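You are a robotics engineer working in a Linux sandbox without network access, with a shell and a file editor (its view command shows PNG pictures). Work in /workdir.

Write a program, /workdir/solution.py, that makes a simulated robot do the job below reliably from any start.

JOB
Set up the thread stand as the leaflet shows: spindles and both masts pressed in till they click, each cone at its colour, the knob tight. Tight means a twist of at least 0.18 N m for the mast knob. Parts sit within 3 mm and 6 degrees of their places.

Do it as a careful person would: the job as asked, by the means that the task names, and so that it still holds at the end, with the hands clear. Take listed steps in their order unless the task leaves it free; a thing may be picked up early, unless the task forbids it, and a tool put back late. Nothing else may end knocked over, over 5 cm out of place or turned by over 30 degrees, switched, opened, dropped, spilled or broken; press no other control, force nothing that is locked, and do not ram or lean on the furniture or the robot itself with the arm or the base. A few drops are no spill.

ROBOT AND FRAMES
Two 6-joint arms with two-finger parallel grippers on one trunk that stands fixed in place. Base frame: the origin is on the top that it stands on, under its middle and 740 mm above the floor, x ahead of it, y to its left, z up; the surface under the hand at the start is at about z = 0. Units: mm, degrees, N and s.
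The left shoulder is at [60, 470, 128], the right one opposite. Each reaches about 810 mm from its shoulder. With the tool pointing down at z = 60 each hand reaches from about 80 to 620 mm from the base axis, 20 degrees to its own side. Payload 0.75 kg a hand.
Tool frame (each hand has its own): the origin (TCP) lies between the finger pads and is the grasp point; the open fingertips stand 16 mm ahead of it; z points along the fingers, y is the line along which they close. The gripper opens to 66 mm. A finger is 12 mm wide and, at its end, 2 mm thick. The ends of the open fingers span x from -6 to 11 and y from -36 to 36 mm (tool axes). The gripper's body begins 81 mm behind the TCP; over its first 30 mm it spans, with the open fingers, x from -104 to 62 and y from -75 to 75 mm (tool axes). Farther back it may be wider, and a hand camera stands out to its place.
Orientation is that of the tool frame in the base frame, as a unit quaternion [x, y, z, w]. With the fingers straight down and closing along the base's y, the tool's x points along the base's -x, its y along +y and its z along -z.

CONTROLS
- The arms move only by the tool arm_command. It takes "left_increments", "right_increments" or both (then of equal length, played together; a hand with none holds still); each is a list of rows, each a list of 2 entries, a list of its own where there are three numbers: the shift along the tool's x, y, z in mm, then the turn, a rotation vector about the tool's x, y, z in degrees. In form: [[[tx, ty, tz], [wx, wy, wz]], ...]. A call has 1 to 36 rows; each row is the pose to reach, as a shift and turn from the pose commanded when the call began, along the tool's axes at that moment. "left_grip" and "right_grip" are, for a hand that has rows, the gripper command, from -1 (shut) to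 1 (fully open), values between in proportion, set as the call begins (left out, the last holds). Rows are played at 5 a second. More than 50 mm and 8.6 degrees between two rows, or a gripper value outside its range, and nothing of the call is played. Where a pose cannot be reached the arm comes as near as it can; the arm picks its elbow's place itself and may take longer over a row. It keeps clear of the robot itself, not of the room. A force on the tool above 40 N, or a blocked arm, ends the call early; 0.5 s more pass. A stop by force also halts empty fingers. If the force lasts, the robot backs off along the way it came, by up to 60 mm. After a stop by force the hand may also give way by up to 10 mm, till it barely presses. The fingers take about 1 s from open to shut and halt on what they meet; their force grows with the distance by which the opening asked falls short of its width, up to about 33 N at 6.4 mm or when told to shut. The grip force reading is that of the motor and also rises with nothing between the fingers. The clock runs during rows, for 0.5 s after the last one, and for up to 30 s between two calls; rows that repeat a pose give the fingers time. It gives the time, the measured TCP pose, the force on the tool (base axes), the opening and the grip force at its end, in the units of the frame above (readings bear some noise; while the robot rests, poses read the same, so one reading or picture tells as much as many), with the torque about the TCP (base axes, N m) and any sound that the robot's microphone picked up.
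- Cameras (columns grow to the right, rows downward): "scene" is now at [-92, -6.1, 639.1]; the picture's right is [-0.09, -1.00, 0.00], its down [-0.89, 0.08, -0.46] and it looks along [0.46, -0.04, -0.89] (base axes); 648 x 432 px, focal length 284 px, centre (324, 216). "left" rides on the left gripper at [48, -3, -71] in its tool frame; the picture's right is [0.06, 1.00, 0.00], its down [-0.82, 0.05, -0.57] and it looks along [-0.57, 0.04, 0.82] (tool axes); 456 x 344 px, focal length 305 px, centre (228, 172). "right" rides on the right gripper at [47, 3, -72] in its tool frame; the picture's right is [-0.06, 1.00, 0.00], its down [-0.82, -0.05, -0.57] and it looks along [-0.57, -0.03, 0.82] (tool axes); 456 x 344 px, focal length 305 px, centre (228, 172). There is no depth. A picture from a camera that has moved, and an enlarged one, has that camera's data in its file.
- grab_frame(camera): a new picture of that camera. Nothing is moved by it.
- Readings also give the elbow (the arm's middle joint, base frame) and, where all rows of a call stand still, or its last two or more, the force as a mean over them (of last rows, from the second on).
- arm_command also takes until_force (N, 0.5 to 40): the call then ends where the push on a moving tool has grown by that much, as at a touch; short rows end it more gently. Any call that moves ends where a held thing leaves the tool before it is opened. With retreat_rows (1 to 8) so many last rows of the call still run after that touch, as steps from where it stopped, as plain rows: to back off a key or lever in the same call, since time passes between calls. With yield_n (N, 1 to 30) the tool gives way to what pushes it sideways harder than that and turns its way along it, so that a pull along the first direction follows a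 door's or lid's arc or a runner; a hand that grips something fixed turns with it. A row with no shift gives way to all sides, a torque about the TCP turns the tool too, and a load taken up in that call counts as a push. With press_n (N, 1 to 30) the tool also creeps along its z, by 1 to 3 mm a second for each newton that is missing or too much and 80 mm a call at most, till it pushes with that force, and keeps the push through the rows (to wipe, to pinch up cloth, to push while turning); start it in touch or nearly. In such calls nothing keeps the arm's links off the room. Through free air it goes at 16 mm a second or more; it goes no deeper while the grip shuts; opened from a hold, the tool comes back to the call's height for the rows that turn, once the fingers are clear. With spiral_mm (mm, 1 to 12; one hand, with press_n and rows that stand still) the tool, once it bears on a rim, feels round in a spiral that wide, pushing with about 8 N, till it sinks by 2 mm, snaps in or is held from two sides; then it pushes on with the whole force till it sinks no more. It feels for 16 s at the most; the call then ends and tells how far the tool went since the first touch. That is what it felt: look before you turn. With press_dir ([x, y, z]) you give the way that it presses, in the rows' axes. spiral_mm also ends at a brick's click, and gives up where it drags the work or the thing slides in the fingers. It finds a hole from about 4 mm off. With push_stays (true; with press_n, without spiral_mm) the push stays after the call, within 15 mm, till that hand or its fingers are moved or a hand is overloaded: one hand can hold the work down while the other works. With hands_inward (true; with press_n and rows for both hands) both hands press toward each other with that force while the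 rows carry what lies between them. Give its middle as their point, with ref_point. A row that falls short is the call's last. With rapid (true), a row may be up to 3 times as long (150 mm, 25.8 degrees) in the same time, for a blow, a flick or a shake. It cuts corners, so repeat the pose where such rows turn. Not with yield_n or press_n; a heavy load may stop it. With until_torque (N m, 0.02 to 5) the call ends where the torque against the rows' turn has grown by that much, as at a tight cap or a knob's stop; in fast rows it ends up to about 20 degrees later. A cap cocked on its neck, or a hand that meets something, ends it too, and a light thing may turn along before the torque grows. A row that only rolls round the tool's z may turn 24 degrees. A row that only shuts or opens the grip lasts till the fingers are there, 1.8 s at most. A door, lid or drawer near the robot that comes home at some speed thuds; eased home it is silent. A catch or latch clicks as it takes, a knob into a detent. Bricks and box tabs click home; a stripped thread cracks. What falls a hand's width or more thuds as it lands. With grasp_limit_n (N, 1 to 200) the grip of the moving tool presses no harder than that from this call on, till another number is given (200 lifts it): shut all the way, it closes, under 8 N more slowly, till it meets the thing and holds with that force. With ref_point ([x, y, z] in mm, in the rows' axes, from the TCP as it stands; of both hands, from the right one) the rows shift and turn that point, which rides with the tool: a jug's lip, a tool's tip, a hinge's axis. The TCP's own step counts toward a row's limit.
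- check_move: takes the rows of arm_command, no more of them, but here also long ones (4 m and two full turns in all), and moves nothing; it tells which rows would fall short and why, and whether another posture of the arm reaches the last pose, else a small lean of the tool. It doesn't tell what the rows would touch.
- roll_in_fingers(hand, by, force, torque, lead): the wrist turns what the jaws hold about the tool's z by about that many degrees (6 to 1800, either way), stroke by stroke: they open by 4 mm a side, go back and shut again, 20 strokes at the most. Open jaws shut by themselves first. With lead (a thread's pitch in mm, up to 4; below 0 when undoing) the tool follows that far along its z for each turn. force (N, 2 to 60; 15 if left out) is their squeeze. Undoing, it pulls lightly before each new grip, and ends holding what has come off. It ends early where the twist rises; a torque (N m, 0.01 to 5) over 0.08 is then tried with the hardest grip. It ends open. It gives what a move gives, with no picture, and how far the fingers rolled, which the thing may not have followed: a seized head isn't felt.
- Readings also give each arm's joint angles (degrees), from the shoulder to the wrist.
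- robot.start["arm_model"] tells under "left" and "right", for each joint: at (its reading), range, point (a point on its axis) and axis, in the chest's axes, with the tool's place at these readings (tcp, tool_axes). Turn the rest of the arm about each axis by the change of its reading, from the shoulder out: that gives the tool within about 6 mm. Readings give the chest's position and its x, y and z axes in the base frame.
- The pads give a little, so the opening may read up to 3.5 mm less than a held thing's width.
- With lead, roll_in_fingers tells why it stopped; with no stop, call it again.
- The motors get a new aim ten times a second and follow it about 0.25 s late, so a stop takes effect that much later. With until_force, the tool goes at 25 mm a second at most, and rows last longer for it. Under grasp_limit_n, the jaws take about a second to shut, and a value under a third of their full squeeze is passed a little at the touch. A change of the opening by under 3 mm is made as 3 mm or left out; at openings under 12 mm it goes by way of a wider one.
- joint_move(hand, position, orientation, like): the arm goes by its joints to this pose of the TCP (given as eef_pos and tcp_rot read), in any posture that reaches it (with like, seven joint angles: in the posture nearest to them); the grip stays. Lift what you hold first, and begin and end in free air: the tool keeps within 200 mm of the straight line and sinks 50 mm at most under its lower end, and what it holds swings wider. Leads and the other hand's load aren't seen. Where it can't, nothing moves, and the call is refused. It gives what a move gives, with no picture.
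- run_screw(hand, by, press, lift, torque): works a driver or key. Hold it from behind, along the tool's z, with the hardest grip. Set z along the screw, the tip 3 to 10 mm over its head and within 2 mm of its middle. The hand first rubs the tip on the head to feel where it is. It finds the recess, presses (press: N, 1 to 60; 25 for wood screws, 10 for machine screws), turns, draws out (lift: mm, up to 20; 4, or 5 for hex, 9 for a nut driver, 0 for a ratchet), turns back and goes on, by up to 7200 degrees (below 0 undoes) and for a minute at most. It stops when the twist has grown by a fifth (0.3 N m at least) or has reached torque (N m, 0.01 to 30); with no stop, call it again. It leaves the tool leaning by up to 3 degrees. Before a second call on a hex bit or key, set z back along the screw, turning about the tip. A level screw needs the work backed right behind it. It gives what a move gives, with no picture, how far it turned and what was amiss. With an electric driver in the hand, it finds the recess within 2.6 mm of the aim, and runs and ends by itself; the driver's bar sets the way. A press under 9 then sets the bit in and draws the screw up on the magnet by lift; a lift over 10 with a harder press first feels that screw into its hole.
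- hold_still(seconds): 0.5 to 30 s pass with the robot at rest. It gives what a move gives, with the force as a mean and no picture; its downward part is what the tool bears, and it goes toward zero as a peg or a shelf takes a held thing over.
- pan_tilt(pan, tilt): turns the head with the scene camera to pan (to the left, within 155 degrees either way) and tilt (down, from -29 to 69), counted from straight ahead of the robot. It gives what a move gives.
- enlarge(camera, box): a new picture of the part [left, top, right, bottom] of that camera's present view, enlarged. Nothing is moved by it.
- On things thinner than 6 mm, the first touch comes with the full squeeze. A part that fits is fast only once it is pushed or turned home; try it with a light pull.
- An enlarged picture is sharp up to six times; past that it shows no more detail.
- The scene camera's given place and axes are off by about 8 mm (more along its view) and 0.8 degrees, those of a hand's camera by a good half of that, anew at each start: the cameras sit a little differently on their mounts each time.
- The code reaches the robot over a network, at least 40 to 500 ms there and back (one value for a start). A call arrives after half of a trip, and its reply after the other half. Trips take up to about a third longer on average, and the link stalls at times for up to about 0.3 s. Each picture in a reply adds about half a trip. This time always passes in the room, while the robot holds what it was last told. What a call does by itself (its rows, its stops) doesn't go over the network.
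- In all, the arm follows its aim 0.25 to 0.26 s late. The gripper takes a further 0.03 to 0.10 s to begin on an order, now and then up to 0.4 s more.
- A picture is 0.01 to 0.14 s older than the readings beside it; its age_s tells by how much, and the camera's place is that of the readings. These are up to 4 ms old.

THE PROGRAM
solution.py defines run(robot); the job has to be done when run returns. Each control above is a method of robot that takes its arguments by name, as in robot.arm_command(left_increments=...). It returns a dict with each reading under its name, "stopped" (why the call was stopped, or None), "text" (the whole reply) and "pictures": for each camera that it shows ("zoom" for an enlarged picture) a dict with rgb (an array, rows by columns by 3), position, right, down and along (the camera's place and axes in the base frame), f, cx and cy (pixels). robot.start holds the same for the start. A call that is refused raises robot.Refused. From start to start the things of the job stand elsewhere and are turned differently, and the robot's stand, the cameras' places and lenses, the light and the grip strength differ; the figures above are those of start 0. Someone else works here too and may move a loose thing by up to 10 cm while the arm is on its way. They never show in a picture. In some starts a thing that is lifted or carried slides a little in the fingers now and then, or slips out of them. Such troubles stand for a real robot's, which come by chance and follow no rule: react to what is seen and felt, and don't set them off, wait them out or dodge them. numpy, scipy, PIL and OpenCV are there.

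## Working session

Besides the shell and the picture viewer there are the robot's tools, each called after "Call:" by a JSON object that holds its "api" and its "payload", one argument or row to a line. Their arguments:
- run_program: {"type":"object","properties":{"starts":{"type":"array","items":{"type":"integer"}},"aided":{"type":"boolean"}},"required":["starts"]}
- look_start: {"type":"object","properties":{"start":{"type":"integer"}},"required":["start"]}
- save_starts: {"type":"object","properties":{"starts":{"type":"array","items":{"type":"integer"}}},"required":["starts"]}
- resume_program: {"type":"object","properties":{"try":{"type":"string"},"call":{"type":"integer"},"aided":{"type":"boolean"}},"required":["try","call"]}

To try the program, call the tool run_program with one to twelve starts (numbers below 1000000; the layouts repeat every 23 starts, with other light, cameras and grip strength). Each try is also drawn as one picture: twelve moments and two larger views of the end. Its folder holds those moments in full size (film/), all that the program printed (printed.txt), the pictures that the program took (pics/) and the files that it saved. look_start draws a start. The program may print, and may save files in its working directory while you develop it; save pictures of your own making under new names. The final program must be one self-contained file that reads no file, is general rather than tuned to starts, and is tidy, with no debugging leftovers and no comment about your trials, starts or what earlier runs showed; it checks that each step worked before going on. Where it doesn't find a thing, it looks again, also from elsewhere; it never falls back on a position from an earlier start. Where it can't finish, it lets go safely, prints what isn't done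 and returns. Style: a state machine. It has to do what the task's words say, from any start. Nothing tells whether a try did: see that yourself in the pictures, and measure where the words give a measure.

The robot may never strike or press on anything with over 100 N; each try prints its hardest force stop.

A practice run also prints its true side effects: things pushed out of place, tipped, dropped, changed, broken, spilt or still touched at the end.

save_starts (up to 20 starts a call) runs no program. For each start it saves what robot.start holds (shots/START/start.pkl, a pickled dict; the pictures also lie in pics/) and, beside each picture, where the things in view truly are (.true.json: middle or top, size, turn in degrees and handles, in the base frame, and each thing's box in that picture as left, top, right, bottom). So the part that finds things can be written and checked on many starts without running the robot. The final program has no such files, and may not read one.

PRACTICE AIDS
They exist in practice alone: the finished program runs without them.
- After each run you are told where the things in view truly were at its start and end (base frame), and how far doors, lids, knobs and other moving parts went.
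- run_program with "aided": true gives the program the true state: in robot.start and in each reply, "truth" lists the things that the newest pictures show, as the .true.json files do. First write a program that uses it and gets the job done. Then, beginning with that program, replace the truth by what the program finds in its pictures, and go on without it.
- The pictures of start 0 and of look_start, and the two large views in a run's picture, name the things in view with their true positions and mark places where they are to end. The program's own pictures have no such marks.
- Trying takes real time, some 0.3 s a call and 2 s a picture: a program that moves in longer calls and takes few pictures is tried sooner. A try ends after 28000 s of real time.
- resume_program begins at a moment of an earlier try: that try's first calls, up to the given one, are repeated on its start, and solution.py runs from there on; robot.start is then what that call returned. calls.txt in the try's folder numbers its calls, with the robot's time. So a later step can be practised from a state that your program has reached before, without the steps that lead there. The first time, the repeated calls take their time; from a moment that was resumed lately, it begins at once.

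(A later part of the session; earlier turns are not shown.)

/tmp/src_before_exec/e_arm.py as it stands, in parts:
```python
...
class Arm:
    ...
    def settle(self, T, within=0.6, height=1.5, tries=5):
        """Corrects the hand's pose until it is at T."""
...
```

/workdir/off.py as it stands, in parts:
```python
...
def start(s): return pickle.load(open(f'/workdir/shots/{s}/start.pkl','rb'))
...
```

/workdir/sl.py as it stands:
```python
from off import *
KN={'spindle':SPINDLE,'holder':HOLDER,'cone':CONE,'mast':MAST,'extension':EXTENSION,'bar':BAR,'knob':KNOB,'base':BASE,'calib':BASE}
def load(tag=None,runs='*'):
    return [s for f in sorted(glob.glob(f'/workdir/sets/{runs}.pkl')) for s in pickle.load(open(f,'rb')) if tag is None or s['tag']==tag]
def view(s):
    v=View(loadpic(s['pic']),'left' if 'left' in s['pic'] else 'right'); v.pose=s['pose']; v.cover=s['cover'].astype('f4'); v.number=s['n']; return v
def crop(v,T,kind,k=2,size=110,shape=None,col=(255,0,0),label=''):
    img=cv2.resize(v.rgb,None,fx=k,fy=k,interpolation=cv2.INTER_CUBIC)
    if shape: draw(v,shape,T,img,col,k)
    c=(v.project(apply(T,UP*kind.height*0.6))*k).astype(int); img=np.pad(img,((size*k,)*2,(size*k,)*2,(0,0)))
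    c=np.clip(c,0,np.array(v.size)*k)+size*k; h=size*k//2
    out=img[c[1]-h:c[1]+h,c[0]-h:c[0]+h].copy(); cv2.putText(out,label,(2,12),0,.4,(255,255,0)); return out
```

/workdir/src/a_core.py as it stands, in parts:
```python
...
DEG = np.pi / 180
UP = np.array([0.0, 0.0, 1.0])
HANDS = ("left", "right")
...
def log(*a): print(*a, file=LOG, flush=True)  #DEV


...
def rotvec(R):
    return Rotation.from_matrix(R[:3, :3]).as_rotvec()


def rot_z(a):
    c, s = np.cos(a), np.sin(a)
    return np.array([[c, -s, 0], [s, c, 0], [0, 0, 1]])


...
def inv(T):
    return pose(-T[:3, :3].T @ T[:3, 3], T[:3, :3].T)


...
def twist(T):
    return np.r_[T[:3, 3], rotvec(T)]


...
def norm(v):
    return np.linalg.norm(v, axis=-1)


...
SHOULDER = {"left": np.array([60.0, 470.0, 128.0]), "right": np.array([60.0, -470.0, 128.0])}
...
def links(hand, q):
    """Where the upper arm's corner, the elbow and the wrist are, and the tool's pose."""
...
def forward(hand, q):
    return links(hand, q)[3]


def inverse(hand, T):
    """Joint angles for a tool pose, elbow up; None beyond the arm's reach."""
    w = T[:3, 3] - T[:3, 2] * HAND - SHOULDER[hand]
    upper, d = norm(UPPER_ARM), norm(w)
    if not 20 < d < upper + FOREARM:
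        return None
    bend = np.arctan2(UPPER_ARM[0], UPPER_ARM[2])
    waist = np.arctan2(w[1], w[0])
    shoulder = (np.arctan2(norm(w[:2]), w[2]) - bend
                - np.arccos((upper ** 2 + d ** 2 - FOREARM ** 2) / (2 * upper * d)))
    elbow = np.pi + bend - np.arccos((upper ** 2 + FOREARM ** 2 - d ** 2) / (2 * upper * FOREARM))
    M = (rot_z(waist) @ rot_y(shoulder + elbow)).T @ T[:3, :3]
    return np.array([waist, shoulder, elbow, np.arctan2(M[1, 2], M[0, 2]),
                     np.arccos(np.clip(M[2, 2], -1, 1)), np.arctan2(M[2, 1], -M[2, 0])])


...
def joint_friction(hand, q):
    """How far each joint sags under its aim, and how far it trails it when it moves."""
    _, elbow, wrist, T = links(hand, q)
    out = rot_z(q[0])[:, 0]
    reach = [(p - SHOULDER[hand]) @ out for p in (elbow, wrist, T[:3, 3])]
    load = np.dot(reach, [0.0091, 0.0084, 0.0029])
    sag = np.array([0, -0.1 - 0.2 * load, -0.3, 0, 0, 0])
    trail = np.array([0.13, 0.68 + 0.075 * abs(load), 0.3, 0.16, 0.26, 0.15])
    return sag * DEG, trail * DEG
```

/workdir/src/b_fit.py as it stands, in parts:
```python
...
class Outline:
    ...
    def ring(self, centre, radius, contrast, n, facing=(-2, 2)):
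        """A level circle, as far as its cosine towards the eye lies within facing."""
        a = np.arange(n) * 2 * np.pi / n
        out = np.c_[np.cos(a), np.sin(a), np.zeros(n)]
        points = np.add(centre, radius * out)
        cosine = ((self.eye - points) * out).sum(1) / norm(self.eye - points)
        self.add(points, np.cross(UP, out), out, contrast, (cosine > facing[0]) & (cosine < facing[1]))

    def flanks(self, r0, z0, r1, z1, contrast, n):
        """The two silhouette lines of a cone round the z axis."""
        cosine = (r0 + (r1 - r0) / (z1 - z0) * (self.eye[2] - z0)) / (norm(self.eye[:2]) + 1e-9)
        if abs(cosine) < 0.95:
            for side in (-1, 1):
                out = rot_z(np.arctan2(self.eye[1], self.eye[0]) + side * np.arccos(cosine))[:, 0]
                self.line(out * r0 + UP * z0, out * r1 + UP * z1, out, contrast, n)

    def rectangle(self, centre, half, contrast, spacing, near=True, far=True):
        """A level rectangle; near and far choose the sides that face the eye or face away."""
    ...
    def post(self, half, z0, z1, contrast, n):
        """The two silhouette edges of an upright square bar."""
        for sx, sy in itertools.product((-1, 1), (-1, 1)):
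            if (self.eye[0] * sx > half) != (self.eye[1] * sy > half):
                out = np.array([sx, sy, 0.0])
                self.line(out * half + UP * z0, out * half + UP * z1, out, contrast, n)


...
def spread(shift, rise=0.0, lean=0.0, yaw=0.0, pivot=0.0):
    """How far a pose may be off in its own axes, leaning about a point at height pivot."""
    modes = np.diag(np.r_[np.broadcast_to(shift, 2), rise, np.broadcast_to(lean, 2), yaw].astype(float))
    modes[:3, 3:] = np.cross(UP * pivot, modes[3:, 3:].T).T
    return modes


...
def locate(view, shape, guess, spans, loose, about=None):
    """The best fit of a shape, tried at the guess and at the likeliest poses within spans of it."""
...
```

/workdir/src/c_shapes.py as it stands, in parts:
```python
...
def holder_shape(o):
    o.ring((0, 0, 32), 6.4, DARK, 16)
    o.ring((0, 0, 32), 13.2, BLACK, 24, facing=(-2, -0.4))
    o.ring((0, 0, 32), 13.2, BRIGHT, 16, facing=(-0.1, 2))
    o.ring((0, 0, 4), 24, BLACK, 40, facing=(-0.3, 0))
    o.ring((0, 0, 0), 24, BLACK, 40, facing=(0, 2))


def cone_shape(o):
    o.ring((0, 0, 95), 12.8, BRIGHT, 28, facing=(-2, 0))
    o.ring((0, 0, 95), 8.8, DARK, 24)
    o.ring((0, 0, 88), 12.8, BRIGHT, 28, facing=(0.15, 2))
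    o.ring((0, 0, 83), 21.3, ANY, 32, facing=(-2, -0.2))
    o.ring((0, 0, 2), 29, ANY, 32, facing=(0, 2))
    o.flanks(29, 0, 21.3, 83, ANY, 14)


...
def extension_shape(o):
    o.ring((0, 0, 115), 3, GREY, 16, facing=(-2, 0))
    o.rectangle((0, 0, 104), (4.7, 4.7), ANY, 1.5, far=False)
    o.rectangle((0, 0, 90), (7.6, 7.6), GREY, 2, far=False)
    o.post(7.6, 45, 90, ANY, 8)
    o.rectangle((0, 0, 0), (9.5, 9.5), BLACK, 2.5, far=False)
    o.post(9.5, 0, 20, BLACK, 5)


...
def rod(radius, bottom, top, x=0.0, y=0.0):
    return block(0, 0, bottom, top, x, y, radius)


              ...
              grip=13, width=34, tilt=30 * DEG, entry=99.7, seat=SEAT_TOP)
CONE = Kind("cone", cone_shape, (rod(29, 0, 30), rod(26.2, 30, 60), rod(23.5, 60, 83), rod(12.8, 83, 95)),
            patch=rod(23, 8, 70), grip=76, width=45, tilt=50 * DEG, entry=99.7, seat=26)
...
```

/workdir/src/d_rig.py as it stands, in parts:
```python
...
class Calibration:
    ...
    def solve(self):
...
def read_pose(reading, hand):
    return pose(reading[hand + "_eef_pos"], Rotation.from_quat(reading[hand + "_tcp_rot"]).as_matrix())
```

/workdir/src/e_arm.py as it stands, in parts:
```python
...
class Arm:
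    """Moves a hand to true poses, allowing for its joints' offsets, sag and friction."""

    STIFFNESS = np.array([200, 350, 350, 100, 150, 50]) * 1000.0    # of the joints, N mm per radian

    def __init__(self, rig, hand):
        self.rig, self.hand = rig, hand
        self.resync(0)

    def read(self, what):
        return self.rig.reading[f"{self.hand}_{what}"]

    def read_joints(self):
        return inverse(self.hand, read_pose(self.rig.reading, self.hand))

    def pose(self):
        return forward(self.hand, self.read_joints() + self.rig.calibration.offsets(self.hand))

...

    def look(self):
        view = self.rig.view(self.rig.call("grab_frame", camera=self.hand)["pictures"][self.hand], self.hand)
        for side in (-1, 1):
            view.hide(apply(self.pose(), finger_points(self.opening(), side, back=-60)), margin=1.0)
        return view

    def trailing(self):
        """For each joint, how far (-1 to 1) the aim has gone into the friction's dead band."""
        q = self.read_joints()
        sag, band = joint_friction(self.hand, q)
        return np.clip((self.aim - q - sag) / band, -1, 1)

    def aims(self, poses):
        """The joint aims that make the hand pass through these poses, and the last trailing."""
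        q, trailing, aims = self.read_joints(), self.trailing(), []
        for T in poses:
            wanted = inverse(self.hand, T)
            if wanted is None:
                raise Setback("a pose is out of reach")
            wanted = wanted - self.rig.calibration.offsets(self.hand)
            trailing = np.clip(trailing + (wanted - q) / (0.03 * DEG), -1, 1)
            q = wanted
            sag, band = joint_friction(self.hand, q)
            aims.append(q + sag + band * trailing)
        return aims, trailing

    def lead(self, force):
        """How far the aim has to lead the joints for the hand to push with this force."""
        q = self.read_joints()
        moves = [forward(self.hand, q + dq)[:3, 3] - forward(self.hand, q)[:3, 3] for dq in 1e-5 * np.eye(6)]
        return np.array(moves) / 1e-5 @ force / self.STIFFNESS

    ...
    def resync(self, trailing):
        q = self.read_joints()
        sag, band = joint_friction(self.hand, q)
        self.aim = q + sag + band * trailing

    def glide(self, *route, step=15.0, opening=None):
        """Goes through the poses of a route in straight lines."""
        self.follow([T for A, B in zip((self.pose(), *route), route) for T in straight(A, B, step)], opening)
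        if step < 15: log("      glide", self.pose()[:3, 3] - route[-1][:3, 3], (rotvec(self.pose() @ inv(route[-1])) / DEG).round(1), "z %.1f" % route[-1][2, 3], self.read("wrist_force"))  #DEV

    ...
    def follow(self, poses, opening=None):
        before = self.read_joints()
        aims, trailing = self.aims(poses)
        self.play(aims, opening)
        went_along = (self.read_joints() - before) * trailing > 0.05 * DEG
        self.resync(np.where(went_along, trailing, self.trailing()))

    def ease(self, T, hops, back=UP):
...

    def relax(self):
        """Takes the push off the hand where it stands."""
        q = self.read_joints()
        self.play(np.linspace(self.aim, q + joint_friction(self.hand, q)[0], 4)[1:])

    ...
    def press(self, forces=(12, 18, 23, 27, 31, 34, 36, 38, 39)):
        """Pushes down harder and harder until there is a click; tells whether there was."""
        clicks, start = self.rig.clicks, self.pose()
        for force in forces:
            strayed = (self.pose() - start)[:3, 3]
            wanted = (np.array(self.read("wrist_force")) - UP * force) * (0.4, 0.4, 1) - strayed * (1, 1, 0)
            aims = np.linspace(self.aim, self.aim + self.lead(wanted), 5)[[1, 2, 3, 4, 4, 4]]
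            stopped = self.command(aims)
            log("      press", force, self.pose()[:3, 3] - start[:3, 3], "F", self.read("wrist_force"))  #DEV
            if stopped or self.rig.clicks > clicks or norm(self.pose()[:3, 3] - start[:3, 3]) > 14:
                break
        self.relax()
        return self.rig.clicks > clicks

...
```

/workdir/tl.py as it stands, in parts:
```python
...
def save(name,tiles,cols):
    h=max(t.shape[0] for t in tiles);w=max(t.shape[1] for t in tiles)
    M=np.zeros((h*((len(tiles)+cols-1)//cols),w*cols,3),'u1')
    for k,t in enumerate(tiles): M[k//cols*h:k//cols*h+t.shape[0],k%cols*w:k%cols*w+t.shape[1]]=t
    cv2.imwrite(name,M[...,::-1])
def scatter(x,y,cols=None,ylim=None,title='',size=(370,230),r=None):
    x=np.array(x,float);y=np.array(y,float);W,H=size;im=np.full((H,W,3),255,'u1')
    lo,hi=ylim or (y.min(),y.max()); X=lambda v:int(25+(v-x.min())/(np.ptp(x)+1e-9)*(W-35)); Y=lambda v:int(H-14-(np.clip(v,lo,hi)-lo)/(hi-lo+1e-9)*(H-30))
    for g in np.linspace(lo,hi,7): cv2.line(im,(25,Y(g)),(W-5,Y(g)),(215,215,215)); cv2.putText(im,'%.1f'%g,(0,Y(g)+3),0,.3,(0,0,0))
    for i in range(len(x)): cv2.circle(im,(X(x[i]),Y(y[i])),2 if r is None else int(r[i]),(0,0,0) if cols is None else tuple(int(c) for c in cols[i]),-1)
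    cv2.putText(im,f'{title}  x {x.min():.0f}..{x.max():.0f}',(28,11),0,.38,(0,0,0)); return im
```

```bash
cd /workdir && python3 - <<'E'
p='src/c_shapes.py'; s=open(p).read()
s=s.replace("o.ring((0, 0, 88), 12.8","o.ring((0, 0, 86.5), 12.8").replace("o.ring((0, 0, 83), 21.3","o.ring((0, 0, 82.7), 21.3").replace("o.ring((0, 0, 2), 29,","o.ring((0, 0, 7), 29.8,").replace("o.flanks(29, 0, 21.3, 83,","o.flanks(29.8, 8, 21.8, 78,")
s=s.replace("rod(29, 0, 30), rod(26.2, 30, 60), rod(23.5, 60, 83)","rod(30, 0, 30), rod(27.2, 30, 60), rod(23.8, 60, 83)")
s=s.replace("o.ring((0, 0, 4), 24,","o.ring((0, 0, 4), 23.9,").replace("o.ring((0, 0, 0), 24,","o.ring((0, 0, 0), 23.9,")
s=s.replace("o.rectangle((0, 0, 0), (9.5, 9.5)","o.rectangle((0, 0, 0), (9.2, 9.2)").replace("o.post(9.5,","o.post(9.2,")
open(p,'w').write(s)
E
cat > t_held.py <<'E'
import sys,time
from sl import *
def sight(v,kind,guess):
    return locate(v,kind.shape,guess,(2,0,14,0,10*DEG,0),spread((1.5, 0.7), 2.5, (0.7 * DEG, 3 * DEG), 0.01 * bool(kind.sides), kind.grip),about=guess@pose(UP*kind.grip))
bad=[]
for tag in sys.argv[1:]:
    kind=KN[tag]; S=load('held_'+tag)
    for s in S:
        v=view(s); f=sight(v,kind,s['guess']); G=pose(UP*kind.grip); d=twist(inv(s['guess']@G)@f.pose@G)/np.r_[1,1,1,DEG,DEG,DEG]
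        odd=f.quality<.55 or norm(d[:3])>2.5 or norm(d[3:])>3
        print(tag,s['run'][2:],s['n'],'q %.2f (%.2f)'%(f.quality,s['q']),d.round(1)+0,'*'*int(odd)) if odd else 0
        if odd: bad.append(crop(v,f.pose,kind,1,300,shape=kind.shape,label=f"{s['run'][2:]} {s['n']} q{f.quality:.2f}"))
if bad: save('view/m.png',bad[:24],6)
E
python3 t_held.py spindle holder cone mast extension bar knob
```

```text
spindle 8_start0 83 q 0.62 (0.64) [-1.9  0.3  1.7 -0.2 -0.9  0. ] *
spindle 8_start2 86 q 0.65 (0.57) [ 2.   0.7 -3.6 -0.3  7.9  0. ] *
spindle 8_start2 114 q 0.56 (0.31) [ 0.3  0.6 -5.9  0.3  4.2  0. ] *
spindle 8_start2 142 q 0.54 (0.56) [ -1.8   0.3 -13.9   0.1  -1.8   0. ] *
spindle 0_start2 107 q 0.52 (0.41) [ 1.9  0.5 -3.7  0.2  7.9  0. ] *
spindle 0_start2 134 q 0.49 (0.41) [-0.4 -0.2 -0.8  0.1  0.2  0. ] *
spindle 0_start2 163 q 0.52 (0.36) [-0.2  0.4 -5.2  0.3  4.7  0. ] *
spindle 0_start4 225 q 0.41 (0.52) [ 0.9  0.  -4.8  0.1  4.4  0. ] *
spindle 0_start4 251 q 0.45 (0.40) [-0.3 -0.3  0.2 -0.1  0.3  0. ] *
spindle 0_start5 199 q 0.71 (0.77) [ 1.9 -0.2 -2.1  0.   0.5  0. ] *
spindle 0_start6 162 q 0.47 (0.26) [ -1.    0.3 -14.2   0.   -1.2   0. ] *
spindle 0_start6 168 q 0.43 (0.23) [ -1.7   0.4 -12.6   0.1  -2.2   0. ] *
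spindle 0_start8 235 q 0.80 (0.45) [-2.1 -0.4  2.   0.5 -1.1  0. ] *
holder 0_start4 87 q 0.78 (0.51) [ 1.2  0.8 -3.  -0.6  0.9  0. ] *
holder 0_start4 315 q 0.46 (0.17) [-2.9 -0.1 -0.4  0.  12.1  0. ] *
holder 0_start5 292 q 0.35 (0.10) [ 0.2  0.  -0.5  0.  -0.1  0. ] *
cone 8_start0 319 q 0.86 (0.75) [ 2.6  0.6  0.  -0.1 -0.2  0. ] *
cone 0_start5 355 q 0.77 (0.72) [ 2.8 -0.6 -1.4  0.2  1.9  0. ] *
cone 0_start6 386 q 0.50 (0.75) [ 1.1  0.1 -1.   0.1 -0.5  0. ] *
extension 0_start6 501 q 0.52 (0.39) [ 1.6 -0.5 -1.2 -0.5  0.   0.1] *
```

View /workdir/view/m.png

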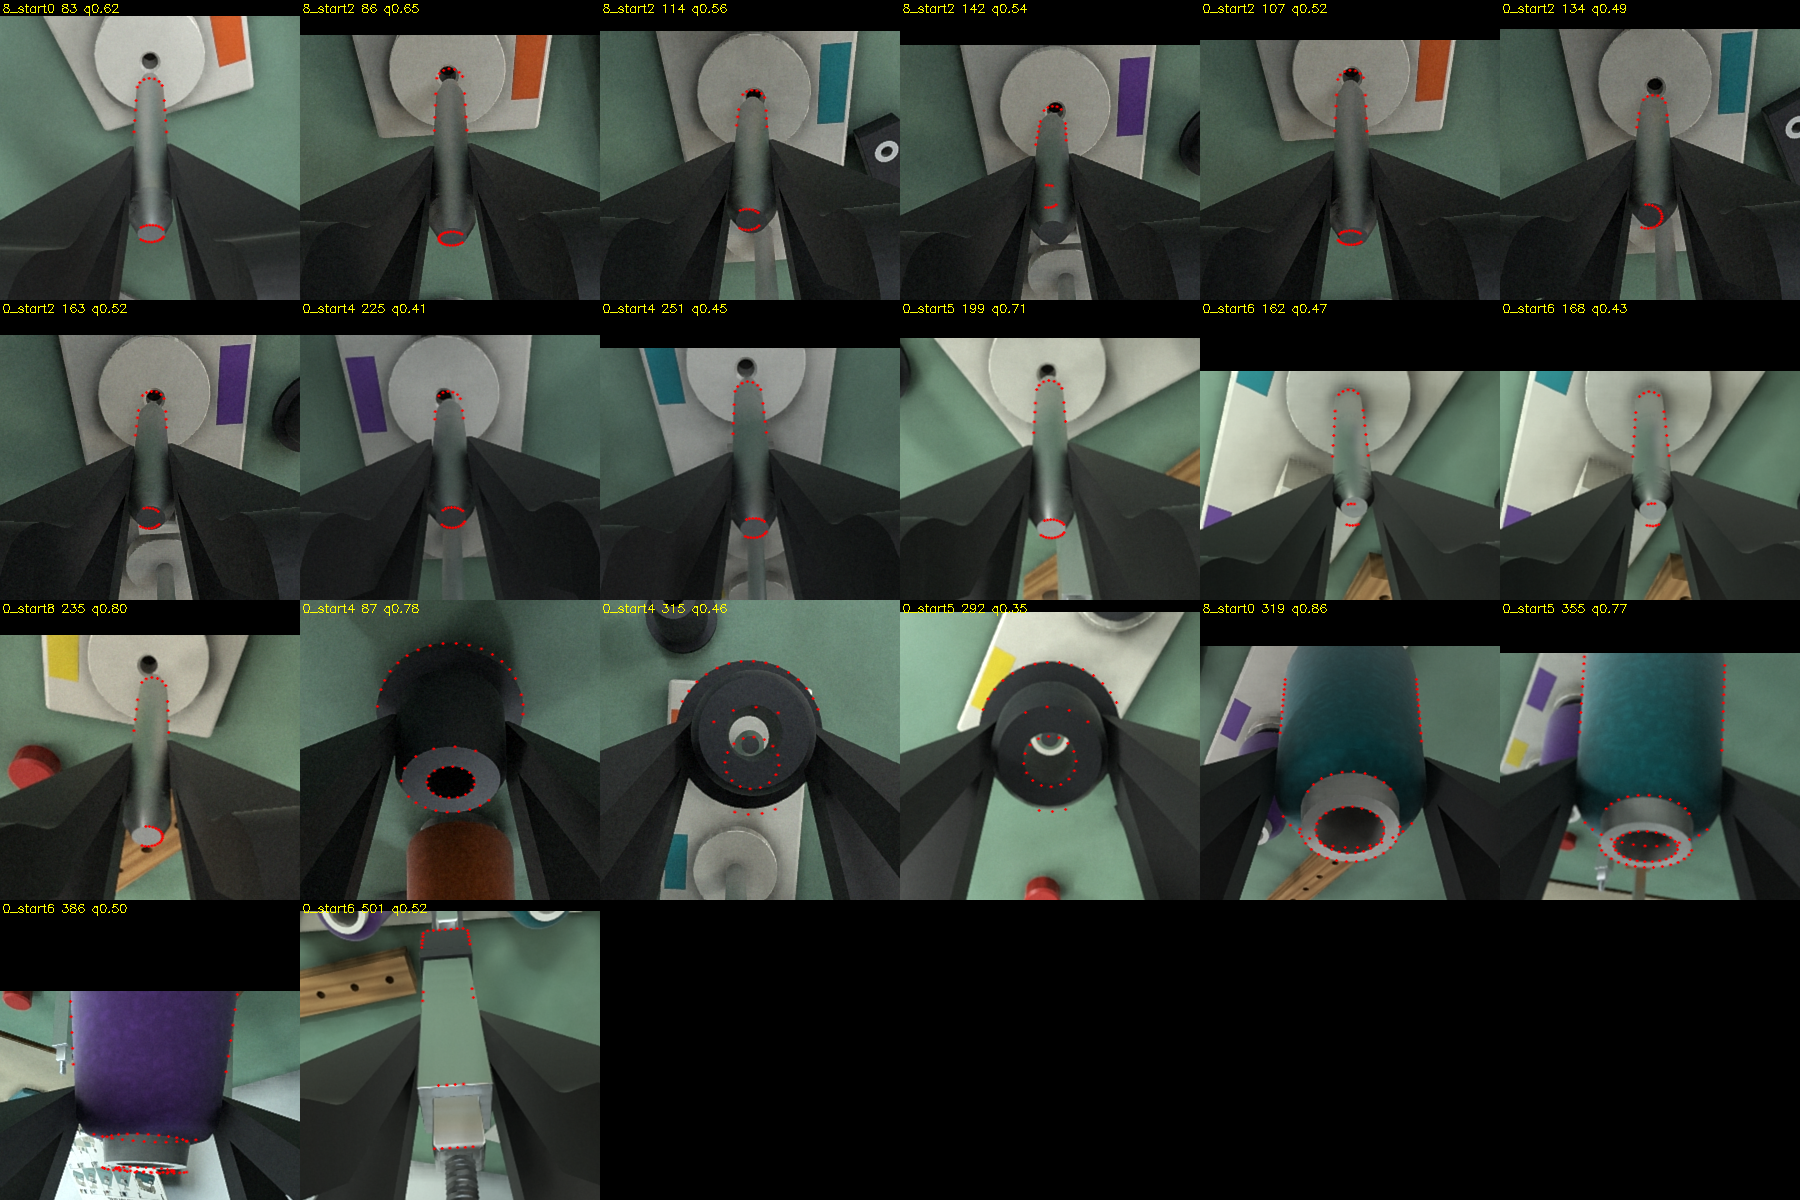

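```bash
cd /workdir && cat runs/030*/log.txt | grep "^      #" | sed 's/^ *#[0-9]* //' | sed 's/[0-9]\+\(\.[0-9]*\)\?/N/g' | sort | uniq -c | sort -rn | cut -c1-420 | head -24; sed -n '/#162 held/,/#177 /p' runs/030_start6/log.txt | cut -c1-330
```

```text
     29 arm_command ['heard: snap']
      2 arm_command ['stopped in row N (right hand): the torque grew by the amount asked; the commanded pose is now the measured one']
      2 arm_command ['stopped in row N (right hand): the held thing left the tool; the commanded pose is now the measured one']
      1 arm_command ['stopped in row N (left hand): the held thing left the tool; the commanded pose is now the measured one']
      1 arm_command ["right hand out of reach, approached as far as the arm can: row N (row N: the arm can't take that pose from this posture; short by N mm and N degrees)"]
   #162 held_spindle q=0.26 n=8 d [-0.2  0.5 -0.   0.2  0.1 -0. ] at [280.9 -47.5  33.9]
   #162 base q=1.00 n=36 d [-0.2  0.   0.   0.   0.  -0.1] at [ 304.  -104.2    0. ]
      glide [-0.23  0.47  1.17] [ 0.1 -0.1  0.1] z 103.9 [-1.1, 0.9, 10.8]
      glide [0.46 0.69 6.17] [ 0.2 -0.   0. ] z 98.9 [-0.5, -0.7, 15.0]
      glide [1.44 1.33 7.44] [ 1.2 -0.7 -0.1] z 97.1 [0.8, 0.3, 20.6]
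      glide [-0.12 -0.34  4.93] [ 0.3 -0.2 -0.1] z 99.5 [-1.9, -4.3, 16.4]
      glide [ 0.15  0.18 -5.49] [-0.2 -0.   0.1] z 109.9 [-0.4, -2.8, 11.3]
   #168 held_spindle q=0.23 n=7 d [-0.3  0.5 -0.   0.2  0.2 -0. ] at [281.7 -48.2  31.7]
   #168 base q=1.00 n=35 d [-0.  -0.1  0.   0.   0.   0. ] at [ 303.9 -104.2    0. ]
      glide [ 0.45 -1.26  0.43] [ 0.2  0.3 -0.2] z 103.9 [2.0, 5.2, 6.2]
      glide [0.37 0.9  5.06] [ 0.2 -0.8  0.4] z 98.9 [0.4, 1.0, 23.2]
      glide [0.64 1.86 6.84] [ 0.8 -0.3 -0.1] z 96.0 [-1.5, -0.3, 23.7]
      glide [ 0.73 -0.66  2.24] [ 0.2 -0.3  0. ] z 97.8 [0.0, 1.6, 23.9]
      glide [-0.17  0.65 -2.15] [ 0.2  0.  -0.5] z 84.4 [0.7, 0.6, 23.7]
      #175 arm_command ["right hand out of reach, approached as far as the arm can: row 1 (row 1: the arm can't take that pose from this posture; short by 0.0 mm and 3.0 degrees)"]
      opening 31.6 31.9 0.0
      glide [ -3.53  -7.25 -25.3 ] [-0.7  0.2 -0.1] z 124.7 [1.3, -0.1, -2.6]
   #177 spindle q=0.68 n=32 d [ 0.9  0.2  0.1  0.   0.  -0. ] at [282.1 -49.   12.8]
```

```bash
cd /workdir && python3 - <<'E'
from off import *
T=pickle.load(open('runs/030_start6/trace.pkl','rb'))
for t in T:
    if 172<=t[-1]<=178:
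        print(t[-1],'aim0',t[1]/DEG,'\n    first',t[2][0]/DEG,'last',t[2][-1]/DEG,len(t[2]),'\n    q',t[3]/DEG,t[4],t[6])
s=start(3)
for h in HANDS: print(s[h+'_joint angles'] if h+'_joint angles' in s else list(s), inverse(h,read_pose(s,h))/DEG)
print([ (j['range']) for j in s['arm_model']['right']['joints']] if 'joints' in s['arm_model']['right'] else s['arm_model']['right'])
E
```

```text
172 aim0 [ 66.27  26.93  75.86 -11.64  76.31 105.96] 
    first [ 66.3   27.13  76.03 -11.89  76.61 105.76] last [ 66.34  27.33  76.19 -12.04  76.89 105.59] 3 
    q [ 66.38  27.31  76.34 -12.08  76.58 105.76] [0.0, 1.6, 23.9, -0.05, 0.15, -0.02] 10.8
173 aim0 [ 66.34  26.99  76.34 -12.24  76.84 105.61] 
    first [ 66.36  27.14  76.54 -12.13  76.01 105.94] last [ 66.5   28.04  77.66 -11.8   74.23 106.28] 5 
    q [ 66.42  28.55  77.77 -11.88  74.14 106.63] [0.7, 0.6, 23.7, -0.1, 0.13, -0.02] 10.8
174 aim0 [ 66.5   28.22  77.77 -11.72  73.88 106.78] 
    first [ 66.48  27.82  77.67 -11.77  73.97 106.73] last [ 66.42  27.    77.47 -11.88  74.14 106.63] 4 
    q [ 66.39  28.61  77.68 -11.76  74.37 106.28] [-0.5, 1.5, 18.2, 0.05, 0.04, 0.0] 10.8
175 aim0 [ 66.42  27.    77.47 -11.88  74.14 106.63] 
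    first [ 66.42  27.    77.47 -11.88  74.14 106.63] last [ 66.42  27.    77.47 -11.88  74.14 106.63] 4 
    q [ 66.42  28.57  77.71 -11.76  74.29 106.47] [1.0, 2.2, 1.2, -0.08, 0.04, -0.01] 31.9
176 aim0 [ 66.42  27.    77.47 -11.88  74.14 106.63] 
    first [ 66.59  25.69  76.86 -11.77  74.9  106.5 ] last [ 67.39  24.25  71.38 -11.35  81.87 105.9 ] 8 
    q [ 67.32  26.93  77.07 -11.64  77.38 106.92] [1.3, -0.1, -2.6, 0.09, -0.04, 0.04] 31.9
178 aim0 [ 67.45  24.19  76.47 -11.48  77.64 106.77] 
    first [ 67.34  24.13  76.93 -11.45  77.05 105.9 ] last [62.47 25.12 72.24 -1.83 79.87  1.73] 23 
    q [62.43 25.59 72.89 -1.75 79.62  1.48] [-2.6, -2.6, -0.8, 0.05, -0.1, -0.01] 10.8
[64.2, 44.8, 0.0, 22.9, 0.0, 113.2, 64.0] [-64.21  44.89  22.68   0.16 113.25 -64.04]
[17.3, -7.3, 0.0, 95.6, -0.1, 92.3, 17.1] [17.34 -7.31 95.63 -0.19 92.22 17.22]
{'at': [17.28, -7.26, 0.0, 95.58, -0.07, 92.3, 17.13], 'range': [[-175.0, 175.0], [-104.0, 70.0], [0.0, 0.0], [2.0, 178.0], [-175.0, 175.0], [-105.0, 126.0], [-175.0, 175.0]], 'point': [[60.0, -470.0, -48.0], [60.0, -470.0, 0.0], [60.0, -470.0, 0.0], [80.2, -463.7, 305.2], [271.1, -404.3, 311.0], [366.6, -374.6, 314.0], [365.5, -375.1, 209.2]], 'axis': [[0.0, 0.0, 1.0], [-0.2971, 0.9548, 0.0], [0.0, 0.0, 0.0], [-0.2971, 0.9548, 0.0], [0.9544, 0.297, 0.0293], [-0.2971, 0.9549, -0.0013], [-0.0099, -0.0044, -0.9999]], 'slides': [False, False, False, False, False, False, False], 'tcp': [364.7, -375.5, 114.2], 'tool_axes': [[-1.0, -0.0019, 0.0091], [-0.0019, 1.0, -0.0044], [-0.0091, -0.0044, -0.9999]]}
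```

```bash
cd /workdir && cat > t_wr.py <<'E'
from off import *
import sys
rows=[]
for s in (1,2,3,4,5,6,8):
    T=pickle.load(open(f'runs/030_start{s}/trace.pkl','rb')); st=start(s)
    cmd={h:read_pose(st,h) for h in HANDS}
    for hand,a0,aims,q,w,stopped,op,n in T:
        cmd[hand]=cmd[hand]@inv(forward(hand,a0))@forward(hand,aims[-1])
        if stopped: cmd[hand]=forward(hand,q); continue
        if s==6 and n>=175: break
        a=inverse(hand,cmd[hand])
        if a is None: continue
        T0=forward(hand,q); J=np.array([np.r_[(forward(hand,q+d)-T0)[:3,3]/1000,rotvec(forward(hand,q+d)@inv(T0))] for d in 1e-5*np.eye(6)])/1e-5
        tau=-J@np.array(w)
        _,el,wr,_=links(hand,q); out=rot_z(q[0])[:,0]; reach=[(p-SHOULDER[hand])@out for p in (el,wr,T0[:3,3])]
        rows.append((s,hand=='left',(a-q)/DEG,tau,reach,q,n))
S=np.array([r[0] for r in rows]);L=np.array([r[1] for r in rows]);lead=np.array([r[2] for r in rows]);tau=np.array([r[3] for r in rows]);reach=np.array([r[4] for r in rows]);Q=np.array([r[5] for r in rows])
tiles=[]
for j in range(6):
    X=np.c_[tau[:,j],np.ones(len(S)),reach/1000]; w=np.ones(len(S))
    for _ in range(5):
        c=np.linalg.lstsq(X*w[:,None],lead[:,j]*w,rcond=None)[0]; r=lead[:,j]-X@c; w=1/np.sqrt(1+(r/.15)**2)
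    print(j,'K %.0f'%(1/c[0]/DEG),c.round(3),'res',np.percentile(np.abs(r),[50,90,99]),'by start',[round(float(np.median(r[S==s])),2) for s in np.unique(S)])
    tiles.append(scatter(tau[:,j],lead[:,j],[(255,0,0) if l else (0,0,255) for l in L],title=f'j{j} lead vs tau',size=(500,300),r=np.ones(len(S))))
save('view/m.png',tiles,3)
E
python3 t_wr.py
```

```text
0 K 163 [ 0.35  0.14  0.87 -0.96  0.24] res [0.13 0.37 1.17] by start [0.02, 0.02, -0.05, 0.0, 0.02, 0.01, -0.03]
1 K 271 [ 0.21  1.69  4.2  -1.21 -3.84] res [0.49 1.53 2.38] by start [0.06, 0.05, -0.18, 0.1, 0.03, 0.04, -0.04]
2 K 323 [ 0.18  0.28  3.38 -2.99  1.43] res [0.25 0.62 1.1 ] by start [-0.03, 0.08, -0.01, -0.14, 0.06, -0.05, 0.02]
3 K 62 [ 0.93 -0.06 -0.5   0.78 -0.22] res [0.31 0.81 1.22] by start [0.06, -0.03, 0.34, 0.12, -0.1, -0.24, 0.08]
4 K 871 [ 0.07 -0.19 -2.05  3.48 -2.65] res [0.22 0.53 1.02] by start [0.06, -0.04, -0.06, 0.13, -0.05, -0.01, 0.04]
5 K 19 [ 3.01 -0.22 -0.51  0.54  0.05] res [0.22 0.67 1.3 ] by start [0.01, 0.08, -0.15, -0.02, 0.05, 0.04, -0.06]
```

View /workdir/view/m.png

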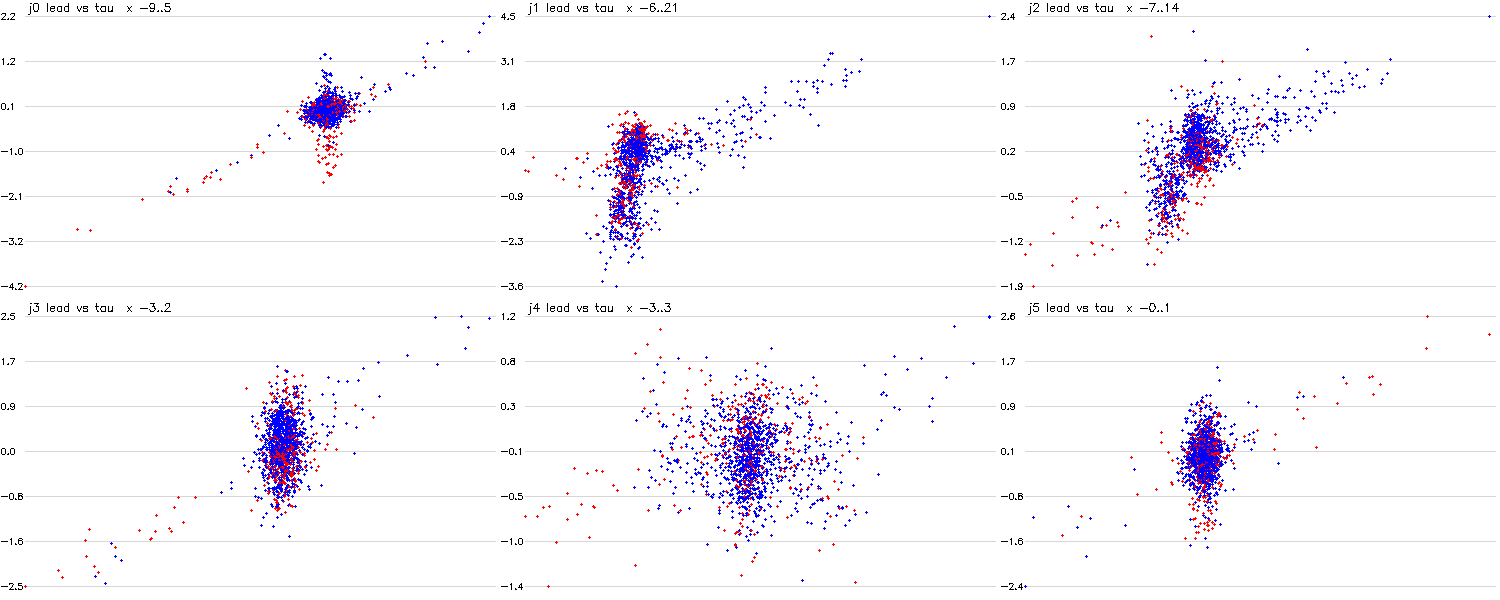

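```bash
cd /workdir && python3 - <<'E'
from off import *
F=[];dz=[]
for s in (1,2,3,4,5,6,8):
    T=pickle.load(open(f'runs/030_start{s}/trace.pkl','rb'))
    for hand,a0,aims,q,w,stopped,op,n in T:
        if op>25 and len(aims)>2 and abs(op-round(op))<2 and (op in(66.0,) or abs(op-31.6)<.5 or abs(op-62)<.5 or abs(op-54)<.4):
            d=(forward(hand,aims[-1])-forward(hand,a0))[2,3]; F.append(w[:3]); dz.append(d)
F=np.array(F);dz=np.array(dz)
for name,m in (('down',dz<-2),('up',dz>2),('still',np.abs(dz)<=2)):
    print(name,m.sum(),'Fz',np.percentile(F[m,2],[1,10,50,90,99]),'Fxy',np.percentile(norm(F[m,:2]),[50,90,99]))
E
grep -h "held \[" runs/030*/log.txt | awk '{print}' | head -0; python3 - <<'E'
import re,glob,numpy as np
H=[[float(x) for x in re.findall(r'-?[\d.]+(?:e-?\d+)?',l.split('held')[1])] for f in glob.glob('/workdir/runs/030*/log.txt') for l in open(f) if 'held [' in l]
H=np.array(H); print(len(H),H.mean(0).round(2),H.std(0).round(2),np.abs(H).max(0).round(1))
E
```

```text
down 204 Fz [-1.99  0.33  1.3   2.1   2.6 ] Fxy [0.86 3.39 7.24]
up 129 Fz [-9.71 -2.9  -1.7   1.4   2.86] Fxy [ 2.2   7.47 17.06]
still 64 Fz [-5.57 -0.7   0.    1.51  8.47] Fxy [ 1.74  3.59 11.28]
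61 [ 0.18  0.22  0.88  0.05 -0.01 -0.03] [1.15 0.97 1.31 0.22 0.24 0.21] [2.9 3.5 5.4 0.5 0.7 0.6]
```

```bash
cd /workdir && grep -n "did not get hold" -B13 runs/030_start2/log.txt | cut -c1-170 | head -16; for s in 3 4 5; do echo; grep -n "left the tool" -B9 runs/030_start$s/log.txt | cut -c1-170 | head -12; done
```

```text
242-      press 18 [ 0.19  0.52 -0.3 ] F [1.0, -0.3, 16.5]
243-      #218 arm_command ['heard: snap']
244-      press 23 [-0.69 -0.08 -1.29] F [0.7, 0.5, 19.4]
245-      glide [-0.07 -0.05  1.63] [ 0.3 -0.  -0.1] z 132.7 [0.7, 0.6, -2.5]
246-== #220 choose t=465
247-== #220 pick t=465
248-pick cone holder [ 240.86 -169.38    0.  ] to 145.0 [319.91  20.42  23.2 ] right 10.0 cost 1.8
249-   #222 holder q=0.84 n=46 d [-0.6  0.5 -0.2 -0.  -0.1  0. ] at [ 240.1 -169.2   -0.2]
250-      glide [ 1.38  0.06 -0.4 ] [-0.   0.1 -0.1] z 31.2 [-0.2, 0.5, 1.0]
251-   #224 holder q=0.75 n=41 d [-0.6  0.3 -0.  -0.  -0.   0. ] at [ 239.4 -169.2   -0. ]
252-      glide [-0.86 -0.01 -0.06] [ 0.2 -0.1 -0.2] z 26.2 [0.2, -0.1, 1.2]
253-      glide [ 0.1  -0.22 -0.02] [-0.   0.   0.2] z 22.3 [-1.1, -2.0, 1.7]
254-      opening 0 45.2 32.6
255:SETBACK pick the fingers did not get hold of the cone holder
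--
264-   seen cone yellow [(0.68, [297.0, 488.0])]

266-      opening 0 34.1 32.8
267-      held [-0.65  0.57  0.16  0.21  0.14 -0.27]
268-      glide [ 0.01 -0.24  0.65] [-0.   0.1  0.1] z 41.8 [-0.5, -0.1, -2.1]
269-== #239 place t=488
270-   #241 held_holder q=0.83 n=40 d [-0.  -0.2 -0.1  0.2  0.2 -0. ] at [232.6 -10.8 115.4]
271-   #241 base q=1.00 n=48 d [ 0.3  1.   0.   0.   0.  -0.2] at [248.8 -67.8   0. ]
272-      glide [-0.44  0.73 -0.43] [0.1 0.2 0.1] z 129.6 [1.0, 0.8, 1.3]
273-      glide [-0.14 -0.5  -1.55] [-0.3 -0.2 -0.3] z 124.6 [0.5, 1.2, 0.9]
274-      glide [-0.6   0.11 -1.51] [ 0.2 -0.   0.1] z 115.1 [0.6, 1.9, 1.7]
275:      #245 arm_command ['stopped in row 6 (right hand): the held thing left the tool; the commanded pose is now the measured one']
276:SETBACK place the right arm was stopped: stopped in row 6 (right hand): the held thing left the tool; the commanded pose is now the measured one

342-      opening 0 33.3 32.8
343-      held [ 1.79  1.32  0.48  0.37 -0.26  0.2 ]
344-      glide [-0.4   0.95  1.75] [ 0.  -0.2  0. ] z 39.1 [0.1, -0.2, -1.9]
345-== #313 place t=616
346-   #315 held_holder q=0.17 n=5 d [ 0.3  0.  -0.  -0.   0.2  0. ] at [ 109.4 -162.4  113.1]
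347-   #315 base q=0.78 n=39 d [-2.7  0.1  0.   0.   0.  -0.2] at [203.6 -58.    0. ]
348-      glide [ 0.07 -1.01 -2.62] [ 0.1  0.  -0.1] z 126.8 [0.5, 1.8, 1.0]
349-      glide [-0.47 -0.33  4.07] [-0.5 -0.1 -0.4] z 121.8 [1.9, -7.7, 0.5]
350-      glide [1.18 0.23 2.2 ] [-0.1 -0.1  0.3] z 117.8 [0.4, -2.9, 0.6]
351:      #319 arm_command ['stopped in row 8 (left hand): the held thing left the tool; the commanded pose is now the measured one']
352:SETBACK place the left arm was stopped: stopped in row 8 (left hand): the held thing left the tool; the commanded pose is now the measured one

532-   #479 bar q=0.78 n=87 d [ 2.4  0.5  0.2 -0.  -0.3  0. ] at [152.9  82.3   0.2]
533-      glide [2.15 0.26 1.93] [ 0.3 -0.1  0.3] z 27.5 [0.4, -1.8, 2.0]
534-   #481 bar q=0.63 n=49 d [ 1.1  0.2  0.   0.  -0.   0.1] at [153.2  83.3   0. ]
535-      glide [-0.16  0.38  1.41] [ 0.1  0.1 -0.2] z 22.5 [-1.1, -5.5, 0.5]
536-      glide [-0.48 -0.07 -0.06] [-0.1 -0.   0.3] z 18.5 [0.8, 0.6, 11.5]
537-      opening 0 23.3 32.8
538-      held [ 0.91 -3.52  0.19 -0.08  0.18 -0.27]
539-      glide [ 0.95 -1.91 -4.86] [-0.9  0.1 -0. ] z 38.3 [-1.0, 0.5, -2.9]
540-== #485 place t=991
541:      #486 arm_command ['stopped in row 6 (right hand): the held thing left the tool; the commanded pose is now the measured one']
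542:SETBACK place the right arm was stopped: stopped in row 6 (right hand): the held thing left the tool; the commanded pose is now the measured one
```

```bash
cd /workdir && sed -n '/== #.* tighten/,$p' runs/030_start6/log.txt | grep "roll\|stopped" | tail -32 | cut -c1-150; python3 - <<'E'
from off import *
R=[]
for i in range(23):
    s=start(i)
    for h in HANDS:
        q=np.array(s[h+'_joint angles'])[[0,1,3,4,5,6]]*DEG*((-1,1,1,-1,1,-1) if h=='left' else 1)
        T=forward(h,q);P=read_pose(s,h); R.append(np.r_[(P-T)[:3,3],rotvec(P@inv(T))/DEG])
R=np.array(R);print(R.mean(0),R.std(0))
E
```

```text
      roll -149.6 lag -0.4 [ 304.25 -103.41  300.9 ] F [-2.4, -4.6, -3.7] M [0.07, -0.06, 0.02] 45.9
      roll 149.4 lag 0.6 [ 304.14 -102.43  275.04] F [0.7, 1.6, 8.4] M [-0.07, 0.24, 0.02] 28.6
      roll -149.5 lag -0.5 [ 305.55 -104.41  277.27] F [-1.4, -2.0, -0.5] M [0.08, -0.02, 0.04] 44.6
      roll 149.2 lag 0.8 [ 303.33 -104.43  280.94] F [4.2, 3.5, 0.2] M [-0.21, 0.1, 0.05] 28.9
      roll -149.2 lag -0.8 [ 303.17 -103.85  280.71] F [-2.2, -3.4, -2.1] M [0.08, -0.04, -0.02] 44.0
      roll 149.8 lag 0.2 [ 303.13 -105.12  280.36] F [5.0, 4.1, 3.2] M [-0.13, 0.37, 0.02] 28.9
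      roll -149.7 lag -0.3 [ 302.19 -104.16  283.05] F [-2.3, -2.3, -2.8] M [-0.01, -0.03, -0.02] 44.0
      roll 149.4 lag 0.6 [ 303.98 -103.05  277.71] F [0.8, 3.0, 9.8] M [-0.13, 0.35, 0.03] 28.9
      roll -149.1 lag -0.9 [ 305.41 -103.15  280.98] F [1.7, 1.6, 2.7] M [-0.09, 0.01, -0.04] 43.7
      roll 149.4 lag 0.6 [ 303.94 -105.01  274.72] F [-1.5, 0.9, 4.9] M [-0.05, 0.26, 0.03] 28.9
      roll -149.4 lag -0.6 [ 305.91 -103.44  279.25] F [-1.3, -1.5, 0.4] M [0.02, -0.04, 0.03] 43.7
      roll 149.2 lag 0.8 [ 303.51 -105.9   278.94] F [1.9, 0.6, -1.8] M [0.13, -0.2, -0.02] 28.9
      roll -149.8 lag -0.2 [ 302.88 -104.74  280.21] F [-2.1, -2.8, -2.0] M [0.05, -0.05, -0.01] 44.0
      roll 149.3 lag 0.7 [ 303.83 -105.9   283.  ] F [2.0, 0.9, -0.2] M [-0.08, -0.21, 0.03] 28.9
      roll -149.8 lag -0.2 [ 303.19 -104.44  286.13] F [-0.5, -1.0, 0.0] M [0.02, 0.0, 0.01] 43.7
      #611 arm_command ['stopped in row 8 (right hand): the torque grew by the amount asked; the commanded pose is now the measured one']
      roll -74.7 lag 0.0 [ 305.54 -105.7   275.02] F [-2.5, -2.7, -4.7] M [0.19, -0.4, -0.18] 28.1
      roll -75.1 lag 1.4 [ 305.34 -105.8   274.93] F [-2.8, -3.6, -6.6] M [0.4, -0.36, -0.07] 28.1
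      roll -75.0 lag 2.3 [ 305.34 -105.7   274.95] F [-0.1, -0.3, 4.0] M [-0.02, -0.21, 0.17] 28.1
      roll -74.3 lag 2.6 [ 305.24 -105.7   274.93] F [-0.7, -1.9, 3.5] M [0.09, 0.13, 0.22] 28.1
      roll -73.1 lag 2.4 [ 305.24 -105.8   274.94] F [1.2, 0.6, 8.8] M [-0.19, 0.2, 0.25] 28.1
      roll -72.2 lag 2.4 [ 305.04 -105.7   274.92] F [-2.0, -4.2, -2.6] M [0.11, 0.02, 0.26] 28.1
      roll -71.0 lag 2.3 [ 305.04 -105.71  274.92] F [-1.8, -3.6, -1.8] M [0.23, -0.21, 0.27] 28.1
      roll -70.2 lag 2.5 [ 305.14 -105.8   274.93] F [-2.2, -2.7, -0.3] M [0.05, -0.16, 0.26] 28.1
      roll -69.5 lag 2.7 [ 305.04 -105.9   274.93] F [-3.4, -4.9, -8.7] M [0.29, -0.08, 0.29] 28.1
      roll -149.8 lag -0.2 [ 304.59 -111.49  285.94] F [-1.0, -0.9, -0.7] M [0.03, -0.03, -0.04] 44.0
      #627 arm_command ['stopped in row 2 (right hand): the torque grew by the amount asked; the commanded pose is now the measured one']
      roll -145.9 lag 0.0 [ 304.44 -104.51  274.91] F [-1.5, -1.8, -2.2] M [0.09, -0.06, -0.39] 28.4
      roll -146.2 lag 1.3 [ 304.54 -104.61  274.91] F [-1.8, -2.4, -4.7] M [0.13, -0.12, -0.21] 28.1
      roll -146.2 lag 2.3 [ 304.44 -104.61  274.91] F [-1.6, -2.0, -4.3] M [0.17, -0.11, -0.05] 28.1
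      roll -146.1 lag 3.2 [ 304.54 -104.61  274.93] F [-3.1, -5.0, -6.5] M [0.17, -0.21, 0.21] 28.1
[ 0.06 -0.09  0.05 -0.01 -0.07 -0.01] [0.25 0.24 0.28 0.06 0.06 0.07]
```

```bash
cd /workdir && python3 - <<'E'
p='src/a_core.py'; s=open(p).read()
a=s.index("    sag = np.array([0, -0.1 - 0.2 * load"); b=s.index("    return sag * DEG")
s=s[:a]+"""    sag = np.array([0, -0.1 - 0.174 * load, -0.33, 0, -0.4 * (reach[2] - reach[1]) / 300, 0])
    trail = np.array([0.09, 0.55 + 0.082 * abs(load), 0.42, 0.11, 0.21, 0.15])
"""+s[b:]
s=s.replace('''def inverse(hand, T):''','''def difference(T, S):
    """The shift and the turn from S to T, in the base's axes."""
    return np.r_[(T - S)[:3, 3], rotvec(T @ inv(S))]


def jacobian(hand, q):
    return np.transpose([difference(forward(hand, q + dq), forward(hand, q)) for dq in 1e-5 * np.eye(6)]) / 1e-5


def inverse(hand, T):''')
open(p,'w').write(s)

p='src/e_arm.py'; s=open(p).read()
s=s.replace('''    STIFFNESS = np.array([200, 350, 350, 100, 150, 50]) * 1000.0    # of the joints, N mm per radian

    def __init__(self, rig, hand):
        self.rig, self.hand = rig, hand
''','''    STIFFNESS = np.array([200, 350, 350, 100, 150, 50]) * 1000.0    # of the joints, N mm per radian
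    STICK = np.array([0.04, 0.12, 0.12, 0.15, 0.12, 0.15]) * DEG    # a joint is not reversed for less
    TOUCH = 5.5                                                     # a greater force is no noise

    def __init__(self, rig, hand):
        self.rig, self.hand, self.joints = rig, hand, (None, None)
''')
s=s.replace('''        return inverse(self.hand, read_pose(self.rig.reading, self.hand))
''','''        """The joint angles that agree best with both the joints' readings and the tool's."""
        if self.joints[0] is not self.rig.reading:
            q = np.delete(self.read("joint angles"), 2) * DEG * ((-1, 1, 1, -1, 1, -1) if self.hand == "left" else 1)
            weights = 1 / np.repeat([0.08, 0.06 * DEG], 3)
            J = jacobian(self.hand, q) * weights[:, None]
            misfit = difference(read_pose(self.rig.reading, self.hand), forward(self.hand, q)) * weights
            self.joints = self.rig.reading, q + np.linalg.solve(J.T @ J + np.eye(6) / (0.03 * DEG) ** 2, J.T @ misfit)
        return self.joints[1]
''')
s=s.replace('''    def look(self):''','''    def force(self):
        return np.array(self.read("wrist_force"))

    def touches(self):
        return norm(self.force()) > self.TOUCH

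    def look(self):''')
s=s.replace('''            trailing = np.clip(trailing + (wanted - q) / (0.03 * DEG), -1, 1)
            q = wanted
''','''            way = np.sign(wanted - q)
            moves = np.abs(wanted - q) > self.STICK * (1 - trailing * way) / 2
            q, trailing = np.where(moves, wanted, q), np.where(moves, way, trailing)
''')
s=s.replace('''        q = self.read_joints()
        moves = [forward(self.hand, q + dq)[:3, 3] - forward(self.hand, q)[:3, 3] for dq in 1e-5 * np.eye(6)]
        return np.array(moves) / 1e-5 @ force / self.STIFFNESS
''','''        return force @ jacobian(self.hand, self.read_joints())[:3] / self.STIFFNESS
''')
s=s.replace('''        went_along = (self.read_joints() - before) * trailing > 0.05 * DEG
        self.resync(np.where(went_along, trailing, self.trailing()))
''','''        if not self.touches():
            went_along = (self.read_joints() - before) * trailing > 0.05 * DEG
            self.resync(np.where(went_along, trailing, self.trailing()))
''')
s=s.replace('''    def relax(self):''','''    def settle(self, T, within=1.2):
        """Corrects what is left of the error at T, unless the hand touches something."""
        for _ in range(3):
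            if norm(difference(self.pose(), T)[:3] * (1, 1, 0.7)) > within and not self.touches():
                self.glide(T, step=6)

    def relax(self):''')
s=s.replace('''(np.array(self.read("wrist_force")) - UP * force)''','''(self.force() - UP * force)''')
open(p,'w').write(s)
E
grep -n "search(" src/[f-h]_*.py
```

```text
src/f_world.py:176:            merits = [search(view, mast_shape, T @ pose((x, 0, z)), (8, 8, 0, 0, 0, 0), step=1.5)[1] for T in ways]
src/h_job.py:276:            guess, _ = search(view, base_shape, base.pose, swing, about=view.pose, step=5)
src/h_job.py:287:            guess, _ = search(view, open_fingers_shape, np.eye(4), (9, 9, 9, 0, 0, 0), step=4)
src/h_job.py:299:        guess, _ = search(view, base_shape, base.pose, (span, span, 0, 0, 0, span * 0.01 * (about is not None)), pivot)
src/h_job.py:309:        guess, _ = search(view, kind.shape, thing.pose, (span, span, 0, 0, 0, yaw))
```

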